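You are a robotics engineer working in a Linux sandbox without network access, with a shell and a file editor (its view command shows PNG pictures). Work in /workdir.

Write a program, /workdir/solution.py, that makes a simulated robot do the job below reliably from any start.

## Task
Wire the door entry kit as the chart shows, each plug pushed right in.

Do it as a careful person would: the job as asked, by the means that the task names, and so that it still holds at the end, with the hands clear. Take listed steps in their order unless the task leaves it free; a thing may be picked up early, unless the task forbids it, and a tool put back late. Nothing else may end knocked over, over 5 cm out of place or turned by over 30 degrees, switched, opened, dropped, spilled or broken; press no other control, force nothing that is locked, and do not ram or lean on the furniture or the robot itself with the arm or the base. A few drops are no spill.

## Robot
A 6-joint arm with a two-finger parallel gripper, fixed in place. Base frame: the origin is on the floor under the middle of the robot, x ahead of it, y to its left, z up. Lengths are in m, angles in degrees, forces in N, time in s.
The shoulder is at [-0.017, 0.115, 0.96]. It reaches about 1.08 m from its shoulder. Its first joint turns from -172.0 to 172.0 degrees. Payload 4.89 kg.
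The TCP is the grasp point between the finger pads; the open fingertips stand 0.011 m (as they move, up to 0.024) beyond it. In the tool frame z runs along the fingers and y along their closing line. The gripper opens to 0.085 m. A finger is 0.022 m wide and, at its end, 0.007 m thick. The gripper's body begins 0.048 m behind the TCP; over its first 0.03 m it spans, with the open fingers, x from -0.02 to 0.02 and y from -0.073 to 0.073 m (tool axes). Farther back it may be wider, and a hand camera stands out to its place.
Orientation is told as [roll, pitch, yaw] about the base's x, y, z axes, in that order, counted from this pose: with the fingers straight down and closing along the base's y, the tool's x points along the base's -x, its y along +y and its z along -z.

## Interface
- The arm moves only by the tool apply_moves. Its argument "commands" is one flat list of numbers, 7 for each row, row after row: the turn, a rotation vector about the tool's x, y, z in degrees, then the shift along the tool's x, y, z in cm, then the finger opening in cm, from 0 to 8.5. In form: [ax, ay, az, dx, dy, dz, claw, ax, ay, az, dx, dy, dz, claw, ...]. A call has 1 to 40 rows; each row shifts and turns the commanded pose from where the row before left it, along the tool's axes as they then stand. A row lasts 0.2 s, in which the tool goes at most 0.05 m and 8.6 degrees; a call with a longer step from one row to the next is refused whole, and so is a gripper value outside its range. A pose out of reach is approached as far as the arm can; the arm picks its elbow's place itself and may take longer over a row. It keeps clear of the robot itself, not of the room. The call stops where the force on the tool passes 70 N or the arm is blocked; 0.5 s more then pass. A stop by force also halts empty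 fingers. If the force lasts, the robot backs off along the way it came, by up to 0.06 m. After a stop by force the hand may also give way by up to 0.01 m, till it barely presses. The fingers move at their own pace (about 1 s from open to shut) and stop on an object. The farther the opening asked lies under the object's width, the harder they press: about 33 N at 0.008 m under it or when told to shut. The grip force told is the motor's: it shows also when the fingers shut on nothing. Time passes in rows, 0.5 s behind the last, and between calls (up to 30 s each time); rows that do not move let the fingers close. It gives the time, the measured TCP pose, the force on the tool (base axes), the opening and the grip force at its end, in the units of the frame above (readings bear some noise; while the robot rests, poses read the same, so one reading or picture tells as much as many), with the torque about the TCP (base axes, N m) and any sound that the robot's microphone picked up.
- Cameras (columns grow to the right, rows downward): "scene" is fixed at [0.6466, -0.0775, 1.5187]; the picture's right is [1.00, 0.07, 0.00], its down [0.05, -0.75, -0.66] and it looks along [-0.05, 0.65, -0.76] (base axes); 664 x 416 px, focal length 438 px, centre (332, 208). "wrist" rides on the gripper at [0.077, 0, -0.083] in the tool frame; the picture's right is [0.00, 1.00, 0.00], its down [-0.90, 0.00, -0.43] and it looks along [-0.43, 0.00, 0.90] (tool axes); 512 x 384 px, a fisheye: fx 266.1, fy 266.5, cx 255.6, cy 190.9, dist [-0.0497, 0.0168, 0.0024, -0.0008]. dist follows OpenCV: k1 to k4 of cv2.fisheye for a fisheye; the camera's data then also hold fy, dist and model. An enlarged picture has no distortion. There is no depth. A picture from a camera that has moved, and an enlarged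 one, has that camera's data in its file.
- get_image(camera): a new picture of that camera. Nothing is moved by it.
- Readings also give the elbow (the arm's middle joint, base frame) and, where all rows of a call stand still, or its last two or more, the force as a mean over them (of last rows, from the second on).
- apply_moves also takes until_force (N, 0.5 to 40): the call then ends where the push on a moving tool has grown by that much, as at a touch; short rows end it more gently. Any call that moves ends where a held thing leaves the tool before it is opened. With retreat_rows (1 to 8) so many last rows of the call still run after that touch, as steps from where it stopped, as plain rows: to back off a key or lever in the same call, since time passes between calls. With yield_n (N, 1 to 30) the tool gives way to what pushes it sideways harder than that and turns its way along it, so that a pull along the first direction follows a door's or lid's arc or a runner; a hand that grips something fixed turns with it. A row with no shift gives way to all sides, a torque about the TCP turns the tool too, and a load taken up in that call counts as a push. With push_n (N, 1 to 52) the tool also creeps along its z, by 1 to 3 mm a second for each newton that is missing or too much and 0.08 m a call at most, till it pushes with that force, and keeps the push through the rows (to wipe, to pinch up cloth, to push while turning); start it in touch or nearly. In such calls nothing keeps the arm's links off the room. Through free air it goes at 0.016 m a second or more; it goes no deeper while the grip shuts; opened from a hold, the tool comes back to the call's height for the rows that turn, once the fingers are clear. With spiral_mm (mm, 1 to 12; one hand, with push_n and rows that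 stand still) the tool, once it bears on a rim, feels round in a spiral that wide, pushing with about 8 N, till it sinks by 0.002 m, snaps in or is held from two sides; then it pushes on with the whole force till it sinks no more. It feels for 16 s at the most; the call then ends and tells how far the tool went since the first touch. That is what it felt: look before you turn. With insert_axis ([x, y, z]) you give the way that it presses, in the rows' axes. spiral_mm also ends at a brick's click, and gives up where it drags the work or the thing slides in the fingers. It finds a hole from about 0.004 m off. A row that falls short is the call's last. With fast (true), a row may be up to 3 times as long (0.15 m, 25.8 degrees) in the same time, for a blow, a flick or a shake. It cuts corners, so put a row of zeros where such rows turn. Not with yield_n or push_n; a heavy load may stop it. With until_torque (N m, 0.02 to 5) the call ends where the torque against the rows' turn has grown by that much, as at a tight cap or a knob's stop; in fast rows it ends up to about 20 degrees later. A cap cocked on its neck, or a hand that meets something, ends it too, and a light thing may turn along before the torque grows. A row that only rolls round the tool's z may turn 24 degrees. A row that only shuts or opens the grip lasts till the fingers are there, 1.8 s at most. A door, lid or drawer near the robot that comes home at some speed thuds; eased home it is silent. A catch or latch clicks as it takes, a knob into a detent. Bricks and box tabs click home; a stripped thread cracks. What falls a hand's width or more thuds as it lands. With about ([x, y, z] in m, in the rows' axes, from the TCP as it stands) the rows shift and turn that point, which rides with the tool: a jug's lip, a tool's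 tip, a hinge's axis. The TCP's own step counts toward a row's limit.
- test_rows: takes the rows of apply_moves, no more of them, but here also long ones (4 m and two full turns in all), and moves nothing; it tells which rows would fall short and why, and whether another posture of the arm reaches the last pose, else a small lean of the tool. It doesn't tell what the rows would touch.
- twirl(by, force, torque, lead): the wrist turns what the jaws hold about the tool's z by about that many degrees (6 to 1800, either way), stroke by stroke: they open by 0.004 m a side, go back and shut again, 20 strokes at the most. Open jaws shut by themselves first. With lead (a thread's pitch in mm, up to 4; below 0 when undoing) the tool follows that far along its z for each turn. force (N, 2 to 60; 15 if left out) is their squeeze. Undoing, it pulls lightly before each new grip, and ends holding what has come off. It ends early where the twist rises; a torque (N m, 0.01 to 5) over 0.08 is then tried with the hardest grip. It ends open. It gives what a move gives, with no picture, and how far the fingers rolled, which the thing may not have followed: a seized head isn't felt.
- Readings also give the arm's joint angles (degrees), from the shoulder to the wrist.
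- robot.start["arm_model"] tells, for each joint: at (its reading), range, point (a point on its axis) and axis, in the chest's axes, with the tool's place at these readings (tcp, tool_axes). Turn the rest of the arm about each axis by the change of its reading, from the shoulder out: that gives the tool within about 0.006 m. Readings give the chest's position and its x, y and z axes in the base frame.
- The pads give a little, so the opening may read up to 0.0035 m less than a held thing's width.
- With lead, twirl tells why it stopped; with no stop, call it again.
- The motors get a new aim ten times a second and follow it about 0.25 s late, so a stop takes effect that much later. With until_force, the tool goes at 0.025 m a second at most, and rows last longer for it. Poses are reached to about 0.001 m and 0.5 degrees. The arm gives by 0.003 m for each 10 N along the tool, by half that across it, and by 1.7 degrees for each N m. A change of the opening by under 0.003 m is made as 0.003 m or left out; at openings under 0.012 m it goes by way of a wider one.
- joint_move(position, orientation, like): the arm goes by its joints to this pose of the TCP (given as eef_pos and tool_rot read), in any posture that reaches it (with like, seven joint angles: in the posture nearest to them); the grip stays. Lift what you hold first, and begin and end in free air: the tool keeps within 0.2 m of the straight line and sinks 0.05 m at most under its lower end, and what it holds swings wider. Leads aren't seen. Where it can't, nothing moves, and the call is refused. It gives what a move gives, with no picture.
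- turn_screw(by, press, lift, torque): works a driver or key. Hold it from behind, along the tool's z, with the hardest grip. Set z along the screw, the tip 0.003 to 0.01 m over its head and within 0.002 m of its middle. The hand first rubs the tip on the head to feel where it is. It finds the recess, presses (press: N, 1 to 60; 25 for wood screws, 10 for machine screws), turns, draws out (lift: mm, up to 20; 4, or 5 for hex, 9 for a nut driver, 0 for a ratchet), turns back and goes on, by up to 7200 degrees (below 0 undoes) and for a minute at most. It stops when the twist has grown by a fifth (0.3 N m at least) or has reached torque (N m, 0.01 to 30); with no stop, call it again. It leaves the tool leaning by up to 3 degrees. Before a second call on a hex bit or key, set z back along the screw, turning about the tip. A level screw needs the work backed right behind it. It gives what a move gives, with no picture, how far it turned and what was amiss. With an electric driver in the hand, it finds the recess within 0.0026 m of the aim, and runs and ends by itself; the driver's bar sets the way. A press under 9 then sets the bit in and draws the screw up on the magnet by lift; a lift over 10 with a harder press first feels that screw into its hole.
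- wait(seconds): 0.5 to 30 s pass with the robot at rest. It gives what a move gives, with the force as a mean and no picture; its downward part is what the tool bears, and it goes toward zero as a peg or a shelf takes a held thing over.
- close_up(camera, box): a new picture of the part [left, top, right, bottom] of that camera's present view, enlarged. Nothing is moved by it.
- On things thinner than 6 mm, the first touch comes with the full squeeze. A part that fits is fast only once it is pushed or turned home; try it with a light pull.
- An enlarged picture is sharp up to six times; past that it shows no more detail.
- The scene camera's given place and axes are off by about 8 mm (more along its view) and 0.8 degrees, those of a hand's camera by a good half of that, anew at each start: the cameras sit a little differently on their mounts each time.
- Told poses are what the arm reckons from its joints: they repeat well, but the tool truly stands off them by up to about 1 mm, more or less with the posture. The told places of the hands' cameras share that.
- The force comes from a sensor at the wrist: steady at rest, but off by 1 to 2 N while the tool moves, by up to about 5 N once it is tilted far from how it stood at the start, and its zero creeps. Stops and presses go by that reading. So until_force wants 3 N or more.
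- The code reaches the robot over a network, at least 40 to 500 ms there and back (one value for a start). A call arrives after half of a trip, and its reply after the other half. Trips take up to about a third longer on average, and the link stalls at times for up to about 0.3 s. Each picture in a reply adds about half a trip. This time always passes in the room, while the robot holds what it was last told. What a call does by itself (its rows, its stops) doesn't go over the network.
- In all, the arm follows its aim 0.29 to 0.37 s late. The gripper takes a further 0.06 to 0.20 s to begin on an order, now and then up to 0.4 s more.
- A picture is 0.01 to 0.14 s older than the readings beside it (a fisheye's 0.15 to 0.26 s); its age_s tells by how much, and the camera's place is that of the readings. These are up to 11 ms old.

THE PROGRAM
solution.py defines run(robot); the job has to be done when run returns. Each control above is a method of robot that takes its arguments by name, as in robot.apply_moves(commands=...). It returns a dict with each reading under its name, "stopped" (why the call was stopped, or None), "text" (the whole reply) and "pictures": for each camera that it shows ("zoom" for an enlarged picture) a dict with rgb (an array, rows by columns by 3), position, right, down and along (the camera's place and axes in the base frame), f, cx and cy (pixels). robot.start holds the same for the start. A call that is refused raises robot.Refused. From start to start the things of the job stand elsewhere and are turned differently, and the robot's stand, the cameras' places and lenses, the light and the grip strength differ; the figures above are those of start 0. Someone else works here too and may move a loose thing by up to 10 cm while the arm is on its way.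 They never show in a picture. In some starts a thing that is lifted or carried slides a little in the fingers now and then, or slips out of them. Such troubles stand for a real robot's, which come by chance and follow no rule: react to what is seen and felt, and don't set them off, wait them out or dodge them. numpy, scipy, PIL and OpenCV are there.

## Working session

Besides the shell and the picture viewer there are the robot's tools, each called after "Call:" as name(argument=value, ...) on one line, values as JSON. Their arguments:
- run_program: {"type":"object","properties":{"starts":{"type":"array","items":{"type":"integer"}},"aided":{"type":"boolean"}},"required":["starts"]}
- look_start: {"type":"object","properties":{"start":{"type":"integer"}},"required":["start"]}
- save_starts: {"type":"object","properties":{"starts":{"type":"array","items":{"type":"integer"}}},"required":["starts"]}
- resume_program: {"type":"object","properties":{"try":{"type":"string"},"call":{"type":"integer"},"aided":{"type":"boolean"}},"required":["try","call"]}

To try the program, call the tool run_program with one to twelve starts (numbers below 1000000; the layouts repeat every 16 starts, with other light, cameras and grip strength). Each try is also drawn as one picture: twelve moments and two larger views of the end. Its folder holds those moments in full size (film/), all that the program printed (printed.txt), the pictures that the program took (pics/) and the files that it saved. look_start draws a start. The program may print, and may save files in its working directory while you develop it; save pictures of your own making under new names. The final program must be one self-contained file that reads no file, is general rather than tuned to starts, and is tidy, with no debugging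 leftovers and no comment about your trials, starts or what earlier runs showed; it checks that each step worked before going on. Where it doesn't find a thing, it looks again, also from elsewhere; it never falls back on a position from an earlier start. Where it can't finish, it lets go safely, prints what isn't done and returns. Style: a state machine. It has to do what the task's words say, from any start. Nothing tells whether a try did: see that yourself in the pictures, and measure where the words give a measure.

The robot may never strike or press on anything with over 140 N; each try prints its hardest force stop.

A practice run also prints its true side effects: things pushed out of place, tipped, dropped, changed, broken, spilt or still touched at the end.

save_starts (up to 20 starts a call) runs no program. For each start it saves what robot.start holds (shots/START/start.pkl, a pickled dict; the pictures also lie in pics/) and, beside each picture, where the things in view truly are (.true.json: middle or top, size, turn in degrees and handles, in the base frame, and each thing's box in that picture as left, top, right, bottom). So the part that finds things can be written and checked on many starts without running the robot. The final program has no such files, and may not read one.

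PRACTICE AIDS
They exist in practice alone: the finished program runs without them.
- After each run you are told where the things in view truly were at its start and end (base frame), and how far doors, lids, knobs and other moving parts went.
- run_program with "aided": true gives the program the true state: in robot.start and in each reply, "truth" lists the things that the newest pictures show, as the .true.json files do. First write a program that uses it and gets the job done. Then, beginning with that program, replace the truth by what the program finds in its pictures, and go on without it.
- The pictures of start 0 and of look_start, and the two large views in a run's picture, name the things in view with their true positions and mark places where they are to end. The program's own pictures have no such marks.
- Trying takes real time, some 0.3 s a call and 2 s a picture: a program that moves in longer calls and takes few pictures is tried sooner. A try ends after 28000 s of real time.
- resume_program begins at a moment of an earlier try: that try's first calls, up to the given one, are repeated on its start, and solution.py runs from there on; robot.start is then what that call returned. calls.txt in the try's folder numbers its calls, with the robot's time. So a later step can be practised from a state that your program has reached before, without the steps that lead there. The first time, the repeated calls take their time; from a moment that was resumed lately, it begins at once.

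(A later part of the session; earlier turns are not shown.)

```bash
cd /workdir && ls runs && ls runs/008_start0 && wc -l src/*.py && cat runs/008_start0/log.txt | head -250
```

```text
002_start0
003_start0
004_start0
005_start10
005_start12
005_start5
005_start7
006_start10
006_start13
006_start2
006_start4
006_start5
006_start8
008_start0
008_start13
calls.txt
film
film.png
log.txt
pics
printed.txt
solution.py
views.pkl
  109 src/10_head.py
   94 src/20_arm.py
   69 src/30_cam.py
  150 src/40_kit.py
   74 src/50_label.py
  147 src/60_plug.py
   28 src/65_cord.py
   43 src/70_plan.py
  102 src/75_grasp.py
  273 src/80_job.py
 1089 total
locate call 0 pic 0 t 0 real 0
kit [ 0.638  0.651  0.748 -0.781] [[0.83, 0.79, 0.75], [0.43, 0.64, 0.74]]
kit [ 0.65   0.657  0.739 -0.792] [[0.83, 0.79, 0.74], [0.86, 0.82, 0.83]]
measure call 4 pic 2 t 5 real 4
calib [6, 3, 6, 5, 8, 6, 3, 6] [0.16 0.37] [ 0.6495  0.6501  0.7394 -0.7851] [-5.1 -0.3  0.9  2.2  2.5 -2. ]
survey call 20 pic 10 t 29 real 18
   red [-75.2 -105.7 7.9 | 84.0 -0.5 2.5 s0.94] [-159.8 -69.6 7.8 | 77.4 1.3 -4.1 s0.91]
   blue [22.9 -83.5 8.3 | 114.0 -0.9 -1.5 s0.94] [105.0 -46.5 8.3 | 115.1 -2.0 2.7 s0.85]
   green [-294.0 -73.0 8.4 | 106.4 -2.1 -3.6 s0.87] [-201.9 -64.2 9.1 | 106.2 -2.8 7.0 s0.85]
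   yellow [278.6 -171.9 6.3 | 117.9 -0.6 -4.4 s0.94] [357.9 -129.6 6.6 | 119.0 -2.0 1.1 s0.82]
   orange [146.5 -209.6 7.2 | 54.4 -1.5 -2.5 s0.95] [73.6 -157.1 8.3 | 54.2 -1.2 1.4 s0.94]
   white [-26.2 -74.7 9.7 | 97.3 -0.4 -5.2 s0.93] [-114.9 -85.2 9.2 | 99.6 -3.1 -0.9 s0.92]
choose call 30 pic 15 t 39 real 26
order ('white', 'red', 'green', 'blue', 'orange', 'yellow') {('white', 'blue'): 17.0, ('red', 'green'): 10.3, ('green', 'blue'): 3.1, ('blue', 'orange'): 3.0} {'red': {'white', 'green'}, 'blue': {'orange'}, 'green': {'red'}}
CHOOSE white SOUNDER [-26.2 -74.7 9.7 | 97.3 -0.4 -5.2 s0.93]
inspect call 30 pic 15 t 39 real 26
  inspect [-25.4 -75.6 7.9 | 97.6 -0.4 -3.1 s0.99]
  way 3.0 [-18.    0.   -2.   23.    2.2] lean 0.4
grasp call 36 pic 18 t 46 real 31
  between [-24.9 -76.5 7.9 | 97.6 -0.4 -3.0] 1.0 [ 0.1 -0.4  0.1]
  grip 0.0139 32.1 [-0.  -0.4  0.1]
  hold0 [-26.3 -76.7 7.9 | 97.6 -0.4 0.0] [-26.7 -76.7 8.1 | 97.5 0.4 -0.0]
carry call 41 pic 20 t 52 real 35
  carry 0.0139 [-0.1 -0.6 -0.3]
  carry 0.0139 [-0.7 -0.1 -0.1]
  carry 0.0139 [ 0.1 -1.1  0.3]
align call 44 pic 20 t 60 real 48
  hold [299.1 -32.0 33.7 | 90.2 0.0 -0.2] [298.6 -32.0 33.7 | 90.1 0.1 -0.2] 0.57 []
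  socket [-0.7  0.   0.6]
push call 46 pic 21 t 61 real 50
  push -0.007 8.4 [ 2.  -4.1  1.5] None
  push -0.003 6.2 [ 1.7 -9.8  1.4] None
  push 0.001 4.4 [  1.5 -16.6   3.2] None
  push 0.004 0.8 [  1.7 -14.6   2.3] snap
  relaxed [4.4 0.9 0.3]
release call 51 pic 21 t 69 real 59
  SEATED white SOUNDER [299.3 -15.3 34.4 | 90.0 0.0 0.1] 0.97 []
survey call 54 pic 22 t 72 real 61
   red [-160.2 -69.1 7.8 | 76.7 1.5 -1.0 s0.90] [11.2 -121.2 7.9 | 52.3 3.0 -3.3 s0.64]
   blue [23.3 -83.3 7.8 | 114.1 0.2 -5.2 s0.87] [105.2 -46.7 8.9 | 114.9 -0.4 6.4 s0.86]
   green [-294.0 -73.3 8.2 | 106.0 -0.2 -5.6 s0.85] [-201.7 -63.6 8.1 | 105.5 -1.8 5.1 s0.81]
   yellow [278.2 -172.8 7.7 | 118.3 -1.7 -5.5 s0.86] [357.6 -129.7 6.2 | 119.7 -3.4 -2.6 s0.81]
   orange [146.6 -209.6 7.2 | 54.5 -0.8 -7.2 s0.95] [72.3 -159.0 8.2 | 54.2 0.4 -1.5 s0.85]
   white [-25.4 -133.6 14.8 | 174.2 1.5 0.7 s0.92] [298.3 -16.0 33.7 | 89.8 -3.6 -5.8 s0.74]
choose call 65 pic 27 t 82 real 69
CHOOSE white port 6 [-25.4 -133.6 14.8 | 174.2 1.5 0.7 s0.92]
inspect call 65 pic 27 t 82 real 69
  inspect [-24.9 -133.6 11.3 | 172.3 7.9 -16.9 s1.00]
  way 1.4 [ 2.   0.   2.  19.   5.6] lean 0.0
grasp call 71 pic 30 t 89 real 74
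  between [-23.6 -133.9 11.4 | 171.9 7.6 -17.0] 0.89 [-0.6 -0.1  0.5]
  grip 0.0139 32.9 [-0.5 -0.1  0.6]
  hold0 [-23.6 -133.8 11.4 | 172.4 7.6 0.1] [-22.6 -134.6 11.5 | 172.5 7.8 0.1]
carry call 76 pic 32 t 94 real 79
  carry 0.0139 [ 0.2 -0.6 -0.6]
  carry 0.0139 [-0.6 -0.7 -0.5]
  carry 0.0139 [-0.1 -0.6  0.1]
align call 79 pic 32 t 100 real 88
  hold [90.1 -31.7 34.1 | 90.0 -0.2 0.0] [89.6 -33.0 34.0 | 89.9 0.0 -0.0] 0.42 []
  socket [-0.5  0.   0.8]
push call 81 pic 33 t 102 real 89
  push -0.007 8.4 [-0.  -4.4  3.3] None
  push -0.003 5.9 [ -0.  -11.9   3.6] None
  push 0.001 4.8 [  0.3 -18.1   5.1] None
  push 0.004 0.6 [ -0.4 -15.3   3.9] snap
  relaxed [ 0.1 -1.4  2. ]
release call 86 pic 33 t 110 real 97
  SEATED white port 6 [89.7 -15.6 34.6 | 90.1 0.0 -0.0] 0.52 []
survey call 89 pic 34 t 113 real 99
   red [11.4 -123.3 7.8 | 45.6 -1.8 -3.4 s0.97] [-160.3 -69.3 8.2 | 76.9 0.1 -6.9 s0.94]
   blue [23.4 -82.9 7.7 | 114.5 -0.0 -2.6 s0.92] [105.7 -46.8 9.1 | 115.0 -2.9 -5.3 s0.81]
   green [-293.9 -72.8 8.5 | 105.4 -1.6 -24.0 s0.85] [-201.8 -64.1 8.3 | 106.6 -1.3 6.2 s0.84]
   yellow [278.4 -172.2 6.8 | 119.0 -1.5 -5.2 s0.92] [358.0 -129.5 6.2 | 118.7 -2.2 2.0 s0.85]
   orange [74.0 -156.9 7.7 | 54.4 -0.4 -3.4 s0.95] [147.0 -209.5 7.4 | 53.7 -1.5 -5.0 s0.95]
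   white [298.3 -15.2 33.4 | 89.9 -0.2 -7.3 s0.76] [88.9 -15.6 34.9 | 90.3 1.6 0.4 s0.65]
choose call 100 pic 39 t 124 real 107
order ('green', 'red', 'blue', 'orange', 'yellow') {('green', 'red'): 9.9, ('green', 'blue'): 3.2, ('blue', 'orange'): 3.0} {'red': {'green'}, 'blue': {'orange', 'white'}, 'green': {'red'}, 'orange': {'blue'}}
CHOOSE green port 4 [-201.8 -64.1 8.3 | 106.6 -1.3 6.2 s0.84]
inspect call 100 pic 39 t 124 real 107
  inspect [-202.3 -63.0 7.3 | 105.7 -1.3 -2.4 s1.00]
  way 0.0 [-2.   0.  -2.  23.   1.6] lean 1.3
grasp call 106 pic 42 t 131 real 111
  between [-202.1 -63.3 7.3 | 105.8 -1.3 -2.2] 1.0 [-0.8 -0.6  0.8]
  grip 0.0139 32.7 [-0.8 -0.7  0.9]
  hold0 [-201.0 -63.0 7.3 | 105.8 -1.3 0.1] [-201.6 -63.2 7.2 | 105.8 -1.3 0.1]
carry call 111 pic 44 t 137 real 115
  carry 0.0139 [-0.4 -0.5 -0.3]
  carry 0.0139 [-0.8 -0.6  0.1]
  carry 0.0139 [-0.1 -0.7  0.1]
align call 114 pic 44 t 143 real 127
  hold [19.4 -30.9 33.2 | 90.1 -0.1 -0.1] [18.8 -30.9 33.3 | 90.0 0.1 -0.1] 0.59 [([-249.9, -78.8, 7.6], 90), ([19.5, -30.1, 33.6], 89)]
  socket [-0.5 -0.   0.6]
push call 116 pic 45 t 145 real 130
  push -0.007 8.2 [-2.3 -3.4  1.8] None
  push -0.003 5.6 [ -2.9 -11.2   4.2] None
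  push 0.001 4.1 [ -2.1 -17.5   5. ] None
  push 0.004 0.5 [ -2.1 -15.7   4.8] snap
  relaxed [-2.8 -1.2  0.1]
release call 121 pic 45 t 152 real 140
  SEATED green port 4 [17.6 -14.7 34.4 | 90.4 -0.0 -0.1] 0.78 [([-248.5, -78.8, 7.6], 90), ([18.8, -15.3, 34.6], 89)]
survey call 124 pic 46 t 155 real 142
   red [19.7 -125.3 7.8 | 73.3 -0.7 -2.5 s0.90] [-46.5 -33.5 7.8 | 125.3 -3.7 -1.8 s0.74]
   blue [105.1 -46.6 8.3 | 114.6 -1.3 1.0 s0.84] [23.7 -83.2 7.8 | 113.8 0.1 -6.5 s0.83]
   green [-249.1 -79.9 8.5 | 150.9 -3.4 -0.2 s0.94] [18.0 -16.6 37.5 | 91.2 -2.1 4.0 s0.69]
   yellow [278.0 -172.0 5.8 | 119.1 -1.1 -11.7 s0.87] [358.2 -129.4 5.7 | 117.6 -2.0 -3.9 s0.81]
   orange [74.1 -156.9 7.4 | 54.6 -0.1 -4.0 s0.96] [146.8 -209.6 6.8 | 53.8 -1.1 -2.8 s0.95]
   white [298.4 -17.2 33.3 | 88.4 -1.2 -11.5 s0.75] [88.3 -19.0 34.7 | 94.7 11.1 -2.5 s0.69]
choose call 135 pic 51 t 168 real 150
CHOOSE green KEYPAD [-249.1 -79.9 8.5 | 150.9 -3.4 -0.2 s0.94]
inspect call 135 pic 51 t 168 real 150
  inspect [-249.0 -79.8 8.6 | 149.7 -1.7 -3.3 s1.00]
  way 0.0 [-2.   0.  -2.  23.   2.9] lean 1.7
grasp call 141 pic 54 t 176 real 155
  between [-247.9 -80.7 8.6 | 149.8 -1.6 -3.0] 1.0 [-0.5 -0.6  0.7]
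  grip 0.0139 32.7 [-0.5 -0.8  0.6]
  hold0 [-247.2 -79.5 8.6 | 149.9 -1.6 0.0] [-247.6 -80.1 8.6 | 149.8 -0.9 0.0]
carry call 146 pic 56 t 181 real 159
  carry 0.0139 [-0.3 -0.6 -0.6]
  carry 0.0139 [-0.6 -0.6  0.4]
  carry 0.0139 [-0.2 -0.5  0.1]
align call 149 pic 56 t 187 real 169
  hold [-154.0 -31.6 33.7 | 89.8 -0.1 0.0] [-154.7 -31.6 33.9 | 89.6 0.5 0.0] 0.6 [([-154.4, -30.1, 32.6], 88), ([18.8, -15.3, 34.6], 89)]
  socket [-0.4  0.   1. ]
push call 151 pic 57 t 188 real 171
  push -0.007 8.9 [-1.2 -6.3  3.2] None
  push -0.003 6.4 [ -1.3 -13.4   4.7] None
  push 0.001 5.2 [ -0.4 -21.1   5.8] None
  push 0.004 1.1 [ -1.8 -17.2   5.1] snap
  relaxed [-2.7 -1.2  1.5]
release call 156 pic 57 t 196 real 179
  SEATED green KEYPAD [-156.1 -15.0 34.8 | 90.4 -0.0 0.1] 1.0 [([-155.1, -15.2, 34.6], 90), ([18.8, -15.3, 34.6], 90)]
survey call 159 pic 58 t 199 real 181
   red [19.3 -125.1 7.6 | 74.0 1.2 -2.6 s0.93] [-41.5 -34.5 9.6 | 114.6 -4.6 5.8 s0.80]
   blue [105.4 -46.9 8.2 | 114.7 -3.6 -4.9 s0.84] [23.3 -83.2 8.3 | 114.4 0.1 -3.1 s0.79]
   green [17.7 -16.9 35.8 | 91.7 -2.5 5.9 s0.69] [-156.1 -12.2 27.9 | 91.7 -0.5 6.0 s0.65]
   yellow [278.2 -172.0 6.8 | 118.8 -1.1 2.0 s0.90] [357.3 -128.8 5.7 | 119.5 -1.3 26.2 s0.79]
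   orange [146.8 -209.6 7.5 | 53.8 -1.6 -7.6 s0.96] [74.3 -156.7 8.2 | 52.5 -1.5 -0.5 s0.95]
   white [298.5 -15.9 34.9 | 88.9 -4.9 -6.9 s0.77] [89.3 -16.8 36.2 | 88.6 -0.1 -0.7 s0.65]
choose call 170 pic 63 t 212 real 190
order ('red', 'blue', 'orange', 'yellow') {('red', 'blue'): 3.0, ('blue', 'orange'): 3.0} {'red': {'green', 'blue'}, 'blue': {'orange', 'white'}}
CHOOSE red POWER [-41.5 -34.5 9.6 | 114.6 -4.6 5.8 s0.80]
inspect call 170 pic 63 t 212 real 190
  inspect [-41.5 -34.7 5.9 | 114.9 -0.1 -2.2 s1.00]
  way 0.0 [-2.   0.  -2.  23.   0.2] lean 0.1
grasp call 176 pic 66 t 220 real 195
  between [-41.4 -35.3 5.9 | 115.2 -0.0 -2.4] 1.0 [ 0.1 -0.4  0.5]
  grip 0.0139 33.0 [ 0.1 -0.3  0.9]
  hold0 [-41.2 -35.2 5.9 | 115.0 -0.0 0.1] [-41.7 -35.4 5.7 | 115.1 -0.2 0.1]
carry call 181 pic 68 t 225 real 198
  carry 0.0139 [-0.3 -0.6 -0.3]
  carry 0.0139 [ 0.7 -0.8  0.1]
  carry 0.0139 [-0.  -0.3 -0.2]
align call 184 pic 68 t 232 real 215
  hold [-299.3 -31.9 33.5 | 90.1 0.1 -0.1] [-299.9 -31.5 33.6 | 90.1 0.2 -0.1] 0.61 [([-299.4, -30.7, 35.6], 90), ([-44.1, -103.6, 13.6], 79)]
  socket [-0.3  0.   0.8]
push call 186 pic 69 t 233 real 217
  push -0.007 8.2 [-0.  -1.3 -0.7] None
  push -0.003 6.1 [-0.2 -7.8 -1.7] None
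  push 0.001 4.9 [ -0.3 -14.1  -0.9] None
STOP None [ 0.0005 -0.0083 -0.0009] [ -0.2 -17.5  -0.2] []
  push 0.004 4.3 [  0.2 -16.6  -0.4] None
STOP None [ 0.0001 -0.0092 -0.0009] [ -1.9 -15.5  -0.9] []
  push 0.007 2.2 [ -1.4 -14.6  -1.1] None
STOP None [ 0.0003 -0.0094 -0.0011] [ -2.1 -16.   -1.1] ['heard: snap']
  push 0.009 0.4 [ -1.7 -15.1  -1.3] snap
  relaxed [ -2.8 -14.   -1.9]
release call 193 pic 69 t 243 real 228
STOP None [ 0.0032  0.0028 -0.0124] [-0.5 -0.8 -0.4] []
  SEATED red POWER [-300.2 -15.5 34.6 | 90.0 0.0 0.2] 1.0 [([-299.4, -15.2, 35.6], 88), ([-43.4, -100.1, 13.6], 79)]
survey call 196 pic 70 t 246 real 230
   red [-299.6 -17.3 34.0 | 88.6 4.7 -3.1 s0.69] [-44.9 -101.3 13.7 | -17.1 6.9 21.6 s0.63]
   blue [24.1 -82.6 8.6 | 117.6 -1.8 -1.1 s0.93] [105.2 -46.3 8.4 | 115.1 2.6 2.3 s0.82]
   green [-155.8 -11.3 29.3 | 91.3 -2.5 4.2 s0.66] [17.2 -9.3 31.7 | 92.6 3.4 1.6 s0.60]
   yellow [278.3 -171.7 6.3 | 119.4 -1.9 -10.6 s0.89] [357.9 -129.2 6.0 | 118.4 0.6 1.1 s0.82]
   orange [73.9 -156.4 7.3 | 54.6 2.6 0.1 s0.95] [146.3 -210.2 6.9 | 54.6 -2.0 -6.1 s0.93]
   white [298.1 -17.0 32.5 | 91.2 1.6 -14.7 s0.71] [89.2 -17.7 33.2 | 87.9 6.8 -1.4 s0.62]
choose call 207 pic 75 t 256 real 238
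CHOOSE red port 1 [-44.9 -101.3 13.7 | -17.1 6.9 21.6 s0.63]
inspect call 207 pic 75 t 256 real 238
  inspect [-42.0 -99.4 8.2 | -14.7 13.8 20.6 s0.83]
  way 2.7 [-22.    0.   -2.   23.    2.5] lean 0.0
grasp call 213 pic 78 t 263 real 243
  between [-38.6 -99.9 7.5 | -16.2 14.3 20.2] 0.6 [-0.6 -0.2 -0.1]
  grip 0.019 33.1 [-1.  -0.3  0.4]
back_off call 218 pic 79 t 272 real 255
survey call 219 pic 79 t 273 real 258
   red [-298.8 -18.0 35.2 | 90.5 1.7 -4.6 s0.75] [-43.8 -92.2 12.4 | -9.8 10.2 26.1 s0.73]
   blue [24.1 -82.7 8.0 | 117.0 -1.4 -4.5 s0.94] [104.6 -46.1 7.7 | 114.2 -2.7 3.1 s0.87]
   green [16.7 -15.8 34.3 | 89.5 -0.7 6.2 s0.67]
   yellow [278.4 -172.3 6.2 | 118.6 0.4 -10.9 s0.88] [358.0 -128.7 5.3 | 115.8 1.4 20.3 s0.78]
   orange [146.5 -209.5 7.1 | 54.4 0.0 -4.7 s0.98] [73.9 -156.8 7.5 | 53.6 0.8 -5.4 s0.92]
   white [298.2 -16.5 34.4 | 90.3 -2.3 -9.4 s0.74] [89.0 -16.6 33.4 | 88.2 7.1 -1.2 s0.61]
choose call 230 pic 84 t 286 real 268
CHOOSE red port 1 [-43.8 -92.2 12.4 | -9.8 10.2 26.1 s0.73]
inspect call 230 pic 84 t 286 real 268
  inspect [-43.3 -91.6 12.1 | -9.3 14.8 21.9 s0.98]
  way 2.3 [-10.    0.   -2.   23.    6.4] lean 0.0
grasp call 236 pic 87 t 292 real 274
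  between [-43.7 -91.2 12.4 | -9.3 14.9 22.0] 0.67 [-1.1 -0.1  0. ]
  grip 0.0184 32.5 [-0.7 -0.5  0.7]
back_off call 240 pic 88 t 299 real 280
survey call 241 pic 88 t 301 real 282
STOP None [-0.0034 -0.0019  0.0009] [-0.8 -0.7  0.2] []
   red [-299.5 -16.5 33.7 | 90.5 4.1 0.5 s0.77] [-44.3 -92.5 15.3 | -8.5 13.1 11.6 s0.72]
   blue [24.2 -82.3 8.2 | 117.4 -0.8 -1.9 s0.92] [105.2 -46.5 8.1 | 114.2 -2.0 0.5 s0.86]
   green [17.0 -15.7 33.6 | 89.3 -1.8 5.5 s0.67]
   yellow [278.7 -171.9 6.0 | 119.3 -2.0 -3.1 s0.90] [358.5 -129.3 5.6 | 118.4 -1.5 4.7 s0.81]
   orange [147.0 -209.3 7.0 | 54.7 -2.1 -2.7 s0.94] [74.4 -156.5 6.6 | 54.5 2.4 -5.1 s0.93]
   white [298.7 -16.4 33.4 | 88.2 0.8 -11.7 s0.76] [88.9 -17.8 34.4 | 89.7 6.4 0.4 s0.62]
choose call 252 pic 93 t 314 real 293
CHOOSE red port 1 [-44.3 -92.5 15.3 | -8.5 13.1 11.6 s0.72]
inspect call 252 pic 93 t 314 real 293
  inspect [-43.6 -90.9 12.6 | -9.5 14.6 21.3 s0.98]
  way 2.5 [-7.   0.  -7.  19.   6.9] lean 0.0
grasp call 258 pic 96 t 321 real 298
  between [-44.7 -89.7 13.3 | -9.5 14.8 21.1] 0.63 [-0.1 -0.2  1. ]
  grip 0.0139 32.7 [-0.2 -0.1  1. ]
  hold0 [-44.9 -90.9 13.3 | -9.2 14.8 -0.1] [-44.8 -90.1 12.7 | -9.3 15.0 -0.1]
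carry call 263 pic 98 t 327 real 304
  carry 0.0139 [-0.8 -0.4 -0.3]
  carry 0.0139 [ 0.4 -0.8  0.1]
  carry 0.0139 [ 0.1 -0.6  0.4]
align call 266 pic 98 t 334 real 316
  hold [-89.4 -32.5 34.0 | 90.1 -0.1 0.1] [-90.0 -31.8 33.8 | 90.0 0.2 0.1] 0.7 [([-299.4, -15.2, 34.6], 89), ([-89.4, -30.1, 32.6], 91)]
push call 268 pic 99 t 335 real 319
  push -0.007 9.0 [-1.2 -3.9  2.5] None
  push -0.003 6.9 [ -0.9 -10.8   4. ] None
  push 0.001 4.6 [ -0.3 -15.3   4.6] None
  push 0.004 1.7 [ -1.1 -15.2   4.5] snap
  relaxed [-2.4  0.9  1.8]
release call 273 pic 99 t 343 real 327
  SEATED red port 1 [-90.0 -16.4 33.8 | 90.0 -0.0 0.0] 1.0 [([-299.4, -15.2, 34.6], 90), ([-89.3, -15.9, 33.6], 92)]
survey call 276 pic 100 t 346 real 329
   red [-90.1 -17.1 34.6 | 89.9 -4.3 -6.3 s0.91] [-298.9 -19.8 34.8 | 91.0 0.5 4.1 s0.72]
   blue [24.1 -82.9 8.0 | 117.7 -1.9 -1.3 s0.91] [104.7 -45.8 7.9 | 114.5 -0.4 2.7 s0.85]
   green [17.0 -15.1 33.4 | 89.3 -4.0 4.8 s0.68]
   yellow [278.2 -171.9 6.6 | 118.5 -2.0 -4.3 s0.94] [357.7 -128.9 5.9 | 118.6 -1.6 0.7 s0.87]
   orange [146.6 -209.6 7.1 | 53.8 -2.9 -5.1 s0.96] [73.9 -156.5 8.3 | 54.1 -1.8 -0.6 s0.94]
   white [298.1 -14.9 34.3 | 91.0 -1.6 -7.7 s0.74] [88.7 -17.8 34.9 | 88.8 3.2 2.3 s0.68]
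choose call 287 pic 105 t 357 real 336
order ('blue', 'orange', 'yellow') {} {'blue': {'white'}, 'orange': {'blue'}}
CHOOSE blue READER [24.1 -82.9 8.0 | 117.7 -1.9 -1.3 s0.91]
inspect call 287 pic 105 t 357 real 336
  inspect [24.1 -82.5 7.4 | 117.3 -1.0 -2.5 s0.99]
  way 1.0 [-7.   0.  -7.  23.   1.7] lean 1.0
grasp call 293 pic 108 t 363 real 340
  between [24.2 -82.6 7.4 | 117.4 -0.9 -2.5] 1.0 [-0.1 -0.7  0.3]
  grip 0.0139 33.0 [-0.3 -0.6  0.4]
  hold0 [23.3 -83.1 7.4 | 117.5 -0.9 -0.1] [22.9 -83.3 7.5 | 117.2 0.1 -0.1]
carry call 298 pic 110 t 368 real 344
```

```bash
cd /workdir && cat src/10_head.py src/20_arm.py src/30_cam.py src/80_job.py
```

```text
"""Wires the door entry kit: each coloured lead from its unit to its controller port."""
import itertools

import cv2
import numpy as np
from scipy import ndimage
from scipy.optimize import least_squares, minimize
from scipy.sparse import coo_matrix
from scipy.sparse.csgraph import dijkstra
from scipy.spatial import cKDTree
from scipy.spatial.transform import Rotation

# The kit's wiring chart: lead colour -> the two sockets that it joins.
CHART = {
    "red": ("POWER", "port 1"),
    "blue": ("READER", "port 3"),
    "green": ("KEYPAD", "port 4"),
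    "yellow": ("EXIT", "port 2"),
    "orange": ("STRIKE", "port 5"),
    "white": ("SOUNDER", "port 6"),
}
COLOURS = list(CHART)

# The kit's own frame: origin on the table under the middle of the controller's front face,
# x along the row to the right, y into the sockets, z up. Lengths in m.
SOCKET_X = {
    "POWER": -0.300, "READER": -0.226, "KEYPAD": -0.156,
    "port 1": -0.090, "port 2": -0.054, "port 3": -0.018,
    "port 4": 0.018, "port 5": 0.054, "port 6": 0.090,
    "EXIT": 0.158, "STRIKE": 0.228, "SOUNDER": 0.300,
}
SOCKET_Z = 0.0338
BOARD_TOP = 0.013
UNIT_TOP = 0.0513

# A plug's own frame: origin in the middle of its square body, x toward the pin.
BODY_HALF = np.array([0.0155, 0.007, 0.007])
BODY_ROUNDING = 0.0025
PLUG_END = 0.026
PIN_RADIUS = 0.0028
CORD_RADIUS = 0.0022
CORD_LENGTH = 0.34

# The hand, in the tool's frame.
CAMERA_AT = np.array([0.077, 0.0, -0.083])
FINGER_TIP = 0.024
FINGER_HALF_WIDTH = 0.011
FINGER_THICKNESS = 0.007

UP = np.array([0.0, 0.0, 1.0])
FINGERS_DOWN = np.diag([-1.0, 1.0, -1.0])


# ---------------------------------------------------------------- geometry

def turn(axes, degrees):
    return Rotation.from_euler(axes, degrees, degrees=True).as_matrix()


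def wrap(degrees):
    return (degrees + 180.0) % 360.0 - 180.0


def heading(vector):
    return np.degrees(np.arctan2(vector[1], vector[0]))


def direction(yaw):
    return np.array([np.cos(np.radians(yaw)), np.sin(np.radians(yaw)), 0.0])


def hand_axes(yaw, lean):
    """Tool axes facing yaw, camera at the back, with the fingertips swung ahead by lean."""
    return turn("ZY", [yaw, -lean]) @ FINGERS_DOWN


def lattice(*ranges):
    return np.stack(np.meshgrid(*ranges, indexing="ij"), axis=-1)


def box_corners(x, y, z):
    return lattice(x, y, z).reshape(-1, 3)


class Pose:
    """A rigid frame: origin p and axes R (as columns)."""

    def __init__(self, p, R):
        self.p, self.R = np.array(p, float), np.array(R, float)

    def __matmul__(self, other):
        return Pose(self.p + self.R @ other.p, self.R @ other.R)

    def inverse(self):
        return Pose(-self.R.T @ self.p, self.R.T)

    def outer(self, points):
        return np.asarray(points) @ self.R.T + self.p

    def inner(self, points):
        return (np.asarray(points) - self.p) @ self.R

    def shifted(self, by):
        return Pose(self.p + by, self.R)

    def at_height(self, z):
        return Pose([self.p[0], self.p[1], z], self.R)


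# ---------------------------------------------------------------- the arm

class Arm:
    """Moves the tool through poses given in a frame of the caller's choice."""

    def __init__(self, robot):
        self.robot = robot
        self.frame = Pose(np.zeros(3), np.eye(3))
        self.reply = robot.start
        self.base_aim = self.pose
        self.opening = min(0.085, robot.start["gripper_width"])
        model = robot.start["arm_model"]
        chest = Pose(robot.start["chest position"], np.transpose(robot.start["chest axes"]))
        joints = chest.outer(model["point"])
        links = np.diff(np.vstack([joints, chest.outer(model["tcp"])]), axis=0)
        across = chest.R @ model["axis"][1]
        self.root = joints[0]
        self.span = np.linalg.norm(np.cross(links[2:4], across), axis=1).sum()
        self.side_offset = (joints[5] - joints[0]) @ across
        self.wrist_link, self.hand_link = np.linalg.norm(links[5:7], axis=1)

    @property
    def pose(self):
        told = Pose(self.reply["eef_pos"], turn("xyz", self.reply["tool_rot"]) @ FINGERS_DOWN)
        return self.frame.inverse() @ told

    @property
    def aim(self):
        return self.frame.inverse() @ self.base_aim

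    @property
    def force(self):
        return np.array(self.reply.get("mean force", self.reply["ft_force"])) @ self.frame.R

    @property
    def width(self):
        return self.reply["gripper_width"]

    def bearing(self, point):
        """The yaw under which the arm's first joint sees a point."""
        return heading(np.asarray(point)[:2] - self.frame.inner(self.root)[:2])

    def reaches(self, pose, spare=0.012):
        """Whether the elbow stays bent and the last joint within its range at this pose."""
        tool = self.frame @ pose
        wrist = tool.p - tool.R[:, 2] * self.hand_link - self.root
        radius = max(np.hypot(*wrist[:2]), 0.2)
        normal = direction(heading(wrist) - np.degrees(np.arcsin(self.side_offset / radius)) + 90)
        link = np.cross(tool.R[:, 2], normal)
        link /= np.linalg.norm(link)
        rest = wrist - link * self.wrist_link - normal * self.side_offset
        roll = np.degrees(np.arccos(np.clip(-tool.R[:, 0] @ link, -1, 1)))
        return np.linalg.norm(rest) < self.span - spare and roll < 168

    def _between(self, start, end, step):
        """Poses from start to end; the yaw goes the way round that the last joint allows."""
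        yaws, tilts = [], []
        for pose in (start, end):
            ahead = self.bearing(pose.p) - 9
            yaws.append(ahead + wrap(heading(pose.R[:, 1]) - 90 - ahead))
            tilts.append(turn("z", -yaws[-1]) @ pose.R)
        tilt = Rotation.from_matrix(tilts[0].T @ tilts[1]).as_rotvec()
        angle = abs(yaws[1] - yaws[0]) + np.degrees(np.linalg.norm(tilt))
        count = int(max(1, np.ceil(np.linalg.norm(end.p - start.p) / step), np.ceil(angle / 8.3)))
        return [Pose(start.p + s * (end.p - start.p),
                     turn("z", yaws[0] + s * (yaws[1] - yaws[0])) @ tilts[0]
                     @ Rotation.from_rotvec(s * tilt).as_matrix())
                for s in np.arange(1, count + 1) / count]

    def move(self, *waypoints, opening=None, step=0.045, rest=1, **options):
        """Goes through the waypoints and rests for some rows. False if the move was stopped."""
        if opening is not None:
            self.opening = opening
        path = [self.aim]
        for waypoint in waypoints:
            path += self._between(path[-1], waypoint, step)
        path += [path[-1]] * rest
        for first in range(0, len(path) - 1, 40):
            part = path[first:first + 41]
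            rows = []
            for before, after in zip(part, part[1:]):
                change = before.inverse() @ after
                rows += [*Rotation.from_matrix(change.R).as_rotvec(degrees=True),
                         *(change.p * 100), self.opening * 100]
            self.reply = self.robot.apply_moves(commands=[round(float(x), 5) for x in rows], **options)
            give = 0.003 + 0.0003 * np.linalg.norm(self.force)
            if self.reply["stopped"] or np.linalg.norm(self.pose.p - part[-1].p) > give:
                log("STOP", self.reply["stopped"], (self.pose.p - part[-1].p).round(4), self.force.round(1), self.reply["text"].split("chest axes")[1].split("\n")[1:])  #D
                self.base_aim = self.frame @ self.pose
                return False
            self.base_aim = self.frame @ part[-1]
        return True


# ---------------------------------------------------------------- pictures

class View:
    """A picture and its camera. mount corrects the camera's told place (shift, turn)."""

    def __init__(self, picture, frame=None, mount=np.zeros(6), hand=None, opening=0.085):
        self.picture, self.hand, self.opening = picture, hand, opening
        self.rgb = np.ascontiguousarray(picture["rgb"])
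        axes = np.transpose([picture["right"], picture["down"], picture["along"]])
        self.camera = Pose(picture["position"], axes) @ Pose(mount[:3], Rotation.from_rotvec(mount[3:]).as_matrix())
        if frame is not None:
            self.camera = frame.inverse() @ self.camera

    def project(self, points):
        """Pixel places of points; those behind the camera land far outside."""
        lens = self.picture
        local = self.camera.inner(points)
        if lens.get("model") == "fisheye":
            radius = np.hypot(local[..., 0], local[..., 1]) + 1e-12
            angle = np.arctan2(radius, local[..., 2])
            scale = angle * np.polyval([*lens["dist"][::-1], 1.0], angle ** 2) / radius
            scale = np.where(angle < 1.03, scale, 10 / radius)
        else:
            scale = 1 / np.maximum(local[..., 2], 1e-4)
        return np.stack([lens["cx"] + lens["f"] * scale * local[..., 0],
                         lens["cy"] + lens.get("fy", lens["f"]) * scale * local[..., 1]], axis=-1)

    def ray(self, column, row):
        lens = self.picture
        flat = np.array([(column - lens["cx"]) / lens["f"], (row - lens["cy"]) / lens.get("fy", lens["f"])])
        if lens.get("model") == "fisheye":
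            angle = radius = np.linalg.norm(flat) + 1e-12
            for _ in range(5):
                angle = radius / np.polyval([*lens["dist"][::-1], 1.0], angle ** 2)
            flat *= np.tan(angle) / radius
        return self.camera.R @ [*flat, 1.0]

    def sample(self, image, points, smooth=True, outside=0):
        """The image's values where the points show."""
        places = self.project(points).astype(np.float32)
        flat = places.reshape(-1, 2)
        table = np.pad(flat, ((0, -len(flat) % 256), (0, 0))).reshape(-1, 256, 2)
        values = cv2.remap(image, table, None, cv2.INTER_LINEAR if smooth else cv2.INTER_NEAREST,
                           borderValue=(outside,) * 4)
        return values.reshape(-1, *image.shape[2:])[:len(flat)].reshape(places.shape[:-1] + image.shape[2:])

    def cover(self, solids):
        """The pixels covered by convex solids, each given by its corners."""
        mask = np.zeros(self.rgb.shape[:2], np.uint8)
        for corners in solids:
            spans = (corners[None] - corners[:, None])[:, :, None] * np.linspace(0, 0.5, 4)[:, None]
            places = self.project((corners[:, None, None] + spans).reshape(-1, 3))
            places = places[np.abs(places - 256).max(axis=1) < 1500]
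            if len(places) > 2:
                cv2.fillConvexPoly(mask, cv2.convexHull(places.astype(np.int32)), 1)
        return mask > 0

    def hand_mask(self):
        """The pixels that the gripper covers."""
        gap = self.opening / 2
        tip = FINGER_TIP + 0.0015 - 0.013 * (self.opening / 0.085) ** 3
        parts = [box_corners([-0.02, 0.02], [-0.04, 0.04], [-0.07, -0.046])]
        for side in (np.array([1, 1]), np.array([-1, -1])):
            parts.append(box_corners([-0.013, 0.013], side * [gap - 0.0005, gap + 0.009], [-0.03, tip]))
            parts.append(box_corners([-0.015, 0.015], side * [gap + 0.003, gap + 0.018], [-0.04, tip - 0.02]))
            parts.append(box_corners([-0.02, 0.02], side * [gap + 0.002, 0.075], [-0.07, tip - 0.04]))
        return self.cover([self.hand.outer(part) for part in parts])


# ---------------------------------------------------------------- the job

HOVER = 0.1
CARRY = 0.075
STANDOFF = 0.016


class Job:
    """The state machine: each state does one step, checks it and returns the next state."""

    def __init__(self, robot):
        self.robot = robot
        self.arm = Arm(robot)
        self.mount, self.white = np.zeros(6), None
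        self.seated = set()
        self.loose, self.above = {}, {}
        self.tries = dict.fromkeys(COLOURS, 0)
        self.colour = self.target = self.plug = self.hold = None

    # ---- helpers

    def shot(self):
        picture = self.robot.get_image(camera="wrist")["pictures"]["wrist"]
        return picture, self.arm.frame @ self.arm.pose, self.arm.width

    def labelled(self, picture, opening):
        view = View(picture, self.arm.frame, self.mount, self.arm.pose, opening)
        view.labels = label_leads(view, self.white)
        note(self, view)  #D
        return view

    def close_up(self, point, half_size):
        """An enlarged wrist picture of what lies within half_size of a point."""
        first = self.robot.start["pictures"]["wrist"]
        view = View(first, mount=self.mount)
        view.camera = self.arm.pose @ self.first_pose.inverse() @ view.camera
        half = min(150.0, half_size * first["f"] / np.linalg.norm(point - view.camera.p))
        middle = np.clip(view.project(point), half, np.array(view.rgb.shape[1::-1]) - half)
        box = [int(edge) for edge in (*(middle - half), *(middle + half))]
        picture = self.robot.close_up(camera="wrist", box=box)["pictures"]["zoom"]
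        return self.labelled(picture, self.arm.width + 0.003 * (self.hold is not None))

    def reachable(self, position, yaw, lean=0.0):
        """The hand at a place, leaning no more than the arm's reach asks for."""
        for swing in (0.0, 0.5, 1.0):
            for more in np.arange(lean, 36, 3.0):
                pose = Pose(position, hand_axes(yaw + swing * wrap(self.arm.bearing(position) - yaw), more))
                if self.arm.reaches(pose):
                    return pose
        return pose

    def sighting(self, target, yaw, lean, distance, slant):
        """The hand's pose that has its camera see target under slant degrees from the fingers' line."""
        sight = np.array([-np.sin(np.radians(slant)), 0, np.cos(np.radians(slant))])
        for more in np.arange(lean, 46, 2.5):
            axes = hand_axes(yaw, more)
            pose = Pose(np.asarray(target) - axes @ (CAMERA_AT + distance * sight), axes)
            if self.arm.reaches(pose):
                break
        return pose

    def rise(self, height=HOVER):
        aim = self.arm.aim
        if aim.p[2] < height - 0.002:
            self.arm.move(aim.at_height(height), step=0.025, rest=0)

    def open_sockets(self, colour):
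        return [name for name in CHART[colour] if name not in self.seated]

    # ---- states

    def locate(self):
        """Finds the kit roughly, and makes sure of it from above before the hand goes near."""
        arm = self.arm
        self.first_pose = arm.pose
        views = [View(picture) for picture in self.robot.start["pictures"].values()]
        rough = find_kit(views)
        views = []
        for x in (-0.02, 0.22):
            place = rough.outer([x, -0.1, 0])
            arm.move(self.reachable([*place[:2], self.first_pose.p[2]], heading(rough.R[:, 1]), 12), rest=2)
            views.append(View(self.shot()[0]))
        self.rough = find_kit(views)
        assert np.linalg.norm(self.rough.p - rough.p) < 0.06
        return self.measure

    def measure(self):
        """Looks at the sockets from several sides to fix the kit's place and the camera's mount."""
        arm = self.arm
        arm.frame = self.rough
        shots = []
        for x, *look in ((0.22, 90, 25, 0.2, 25), (0.2, 140, 20, 0.2, 28), (0.05, 40, 30, 0.2, 28), (0, 90, -5, 0.2, 42),
                         (0, 90, 38, 0.18, 12), (-0.05, 140, 30, 0.2, 28), (-0.2, 40, 20, 0.2, 28), (-0.22, 90, 25, 0.2, 25)):
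            assert arm.move(self.sighting([x, 0, SOCKET_Z], *look), rest=2)
            shots.append(self.shot())
        arm.frame, self.mount = calibrate(shots, arm.frame)
        self.white = white_point([View(picture, arm.frame, self.mount, arm.frame.inverse() @ hand, opening)
                                  for picture, hand, opening in shots])
        return self.survey

    def survey(self):
        """Looks over the whole strip in front of the kit and lists the loose plugs."""
        self.rise()
        views = []
        stations = np.array([-0.33, -0.165, 0.0, 0.165, 0.33])
        for x in stations if self.arm.aim.p[0] < 0 else stations[::-1]:
            self.arm.move(self.reachable([x, -0.14, 0.175], 90, -8), opening=0.085, step=0.049)
            views.append(self.labelled(self.shot()[0], self.arm.width))
        self.loose, self.above = {}, {}
        for colour in COLOURS:
            plugs = find_plugs(views, colour)
            log("  ", colour, *map(show, plugs))  #D
            plugs = [plug for plug in plugs if all(np.linalg.norm(plug.p - seat(name).p) > 0.012 for name in self.seated)]
            if self.open_sockets(colour) and plugs and self.tries[colour] < 6:
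                self.loose[colour] = plugs[:len(self.open_sockets(colour))]
                if len(self.loose[colour]) == 2:
                    self.above[colour] = trace_cord(views, colour, plugs)[1]
        return self.choose

    def choose(self):
        """Picks the next plug and its socket."""
        if not self.loose:
            return self.finish
        begun = [colour for colour in self.loose if len(self.open_sockets(colour)) == 1]
        self.colour = begun[0] if begun else best_order(self.loose, self.above)[0]
        plugs = sorted(self.loose[self.colour], key=lambda plug: plug.p[0])
        sockets = sorted(self.open_sockets(self.colour), key=SOCKET_X.get)
        end = -1 if np.mean([plug.p[0] for plug in plugs]) < np.mean(span(self.colour)) else 0
        self.plug, self.target = plugs[end], sockets[end]
        self.tries[self.colour] += 1
        log("CHOOSE", self.colour, self.target, show(self.plug))  #D
        return self.inspect

    def inspect(self):
        """Takes three close pictures of the plug, and plans how the fingers get to it."""
        arm = self.arm
        yaw = heading(self.plug.R[:, 0])
        facing = 90 + np.clip(wrap(yaw - 90), -60, 60)
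        views = []
        for ahead, aside in ((0.035, 0.055), (0.035, -0.055), (-0.005, 0.0)):
            side = aside * np.sign((arm.aim.p if not views else views[0].hand.p) @ direction(facing + 90) - self.plug.p @ direction(facing + 90))
            place = self.plug.p + ahead * direction(facing) + side * direction(facing + 90)
            arm.move(self.reachable([*place[:2], HOVER + 0.005], facing), opening=0.023)
            views.append(self.close_up(self.plug.p - 0.008 * direction(yaw), 0.08))
        plugs = [plug for plug in find_plugs(views, self.colour) if np.linalg.norm(plug.p - self.plug.p) < 0.03]
        log("  inspect", *map(show, plugs))  #D
        if not plugs:
            return self.survey
        self.plug = min(plugs, key=lambda plug: np.linalg.norm(plug.p - self.plug.p))
        self.around = Surroundings(views, self.colour, self.plug, self.seated)
        nose_up = np.degrees(np.arcsin(self.plug.R[2, 0]))
        for self.lean in np.arange(max(0.0, nose_up), 31, 2.0):
            pinch = pinch_pose(self.around.frame, (0.0, 0.0), self.plug.p[2] - BODY_HALF[2], self.lean)
            pushing = seat(self.target).shifted([0, 0.012, 0]) @ self.plug.inverse() @ pinch
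            if all(arm.reaches(pose, 0.02) for pose in (pinch, pinch.at_height(HOVER), pushing, pushing.at_height(HOVER))):
                break
        self.way = self.around.best_way(self.lean)
        log("  way", round(self.way[0], 1), (np.hstack(self.way[1:]) * 1000).round(1), "lean", round(self.lean, 1))  #D
        if not np.isfinite(self.way[0]):
            return self.survey
        return self.grasp

    def grasp(self):
        """Brings the fingers round the plug, makes sure that it is still there, and grips it."""
        arm, frame = self.arm, self.around.frame
        _, landing, grip, opening, floor = self.way
        index = COLOURS.index(self.colour)
        level = self.plug.p[2] + BODY_HALF[2] + 0.002
        places = [(landing, level), ((landing[0], 0.0), level)] if landing[1] else []
        places += [((landing[0], 0.0), floor)] + ([((grip, 0.0), floor)] if landing[0] != grip else [])
        path = [pinch_pose(frame, *place, self.lean) for place in places]
        clear = max(level, self.around.top[self.around.swept(landing, landing, -1, 0.022)].max()) + 0.004
        arm.move(path[0].at_height(HOVER), pinch_pose(frame, landing, clear, self.lean), opening=opening, step=0.025, rest=0)
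        if not arm.move(*path, step=0.005, until_force=7):
            return self.back_off
        view = self.close_up(self.plug.p, 0.036)
        plug, match = fit_plug([view], index, self.plug, [0.006, 0.003, 0.0002, 1, 1, 10])
        log("  between", show(plug), round(match, 2), arm.force.round(1))  #D
        if match < 0.4:
            return self.back_off
        moved = frame.inner(plug.p)[0]
        if abs(moved) > 0.0015:
            arm.move(arm.aim.shifted(moved * frame.R[:, 0]), step=0.005, until_force=7)
        arm.move(opening=0.0, rest=2)
        log("  grip", arm.width, arm.reply["gripper_force"], arm.force.round(1))  #D
        if abs(arm.width - 2 * BODY_HALF[1]) > 0.0012:
            return self.back_off
        self.hold = squared_up(arm.pose.inverse() @ plug)
        log("  hold0", show(arm.pose @ self.hold), show(arm.pose @ self.see_hold()[0]))  #D
        return self.carry

    def see_hold(self):
        """The held plug's pose in the tool frame, how well it matches, and the picture."""
        hand = self.arm.pose
        view = self.close_up((hand @ self.hold).outer([0.006, 0, 0]), 0.036)
        plug, match = fit_plug([view], COLOURS.index(self.colour), hand @ self.hold, [0.003, 0.0005, 0.002, 0.3, 6, 0.5])
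        return hand.inverse() @ plug, match, view

    def back_off(self):
        """Lets go and lifts the hand clear."""
        self.hold = None
        self.arm.move(opening=max(0.021, self.arm.width + 0.004), rest=2)
        return self.survey

    def carry(self):
        """Carries the plug over the other leads to just before its socket."""
        arm = self.arm
        grasp = self.hold.inverse()
        lifted = arm.aim.shifted((CARRY - self.plug.p[2]) * UP)
        over = seat(self.target).shifted([0, -0.04, 0]).at_height(CARRY) @ grasp
        before = seat(self.target).shifted([0, -STANDOFF, 0]) @ grasp
        for pose in (lifted, over, before):
            if not arm.move(pose, step=0.02):
                return self.back_off
            log("  carry", arm.width, arm.force.round(1))  #D
        return self.align

    def align(self):
        """Looks at plug and socket together, and lines the pin up with the hole."""
        arm = self.arm
        hold, match, view = self.see_hold()
        log("  hold", show(arm.pose @ self.hold), show(arm.pose @ hold), round(match, 2), true(self))  #D
        if match < 0.4 or arm.width < 0.012:
            return self.back_off
        self.seat = seat(self.target)
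        for place in spot_sockets(view, [self.target], (0.003, 0.003)).values():
            ray = view.ray(*place)
            self.seat = self.seat.shifted(view.camera.p - ray * view.camera.p[1] / ray[1] - socket(self.target))
            log("  socket", ((self.seat.p - seat(self.target).p) * 1000).round(1))  #D
        self.hold = hold
        arm.move(self.seat.shifted([0, -0.013, 0]) @ hold.inverse(), step=0.005, rest=2)
        return self.push

    def push(self):
        """Enters the pin gently, then pushes harder and harder until the plug is home."""
        arm = self.arm
        home = self.seat @ self.hold.inverse()
        idle = arm.force
        for depth in (-0.007, -0.003, 0.001, 0.004, 0.007, 0.009):
            arm.move(home.shifted([0, depth, 0]), step=0.002, rest=2)
            short = (home.p - arm.pose.p)[1]
            force = (idle - arm.force)[1]
            log("  push", depth, round(short * 1000, 1), (arm.force - idle).round(1), arm.reply.get("heard"))  #D
            if "snap" in str(arm.reply.get("heard")) or force > 48:
                break
        if short < 0.003:
            self.seated.add(self.target)
        arm.move(home.shifted([0, -short, 0]), step=0.003, rest=2)
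        log("  relaxed", (arm.force - idle).round(1))  #D
        return self.release

    def release(self):
        """Lets the plug go and looks whether it sits flush."""
        self.hold = None
        self.arm.move(opening=0.021, rest=2)
        self.arm.move(self.arm.aim.shifted([0, 0, 0.04]), step=0.02)
        view = self.close_up(self.seat.p, 0.036)
        plug, match = fit_plug([view], COLOURS.index(self.colour), self.seat, [0.006, 0.001, 0.0002, 3, 0.5, 1])
        log("  SEATED", self.colour, self.target, show(plug), round(match, 2), true(self))  #D
        return self.survey

    def finish(self):
        self.rise()
        print("not done:", [name for name in SOCKET_X if name not in self.seated])
        return None


def run(robot):
    robot = Spy(robot)  #D
    state = Job(robot).locate
    while state is not None:
        log(state.__name__, robot.stamp())  #D
        state = state()
```

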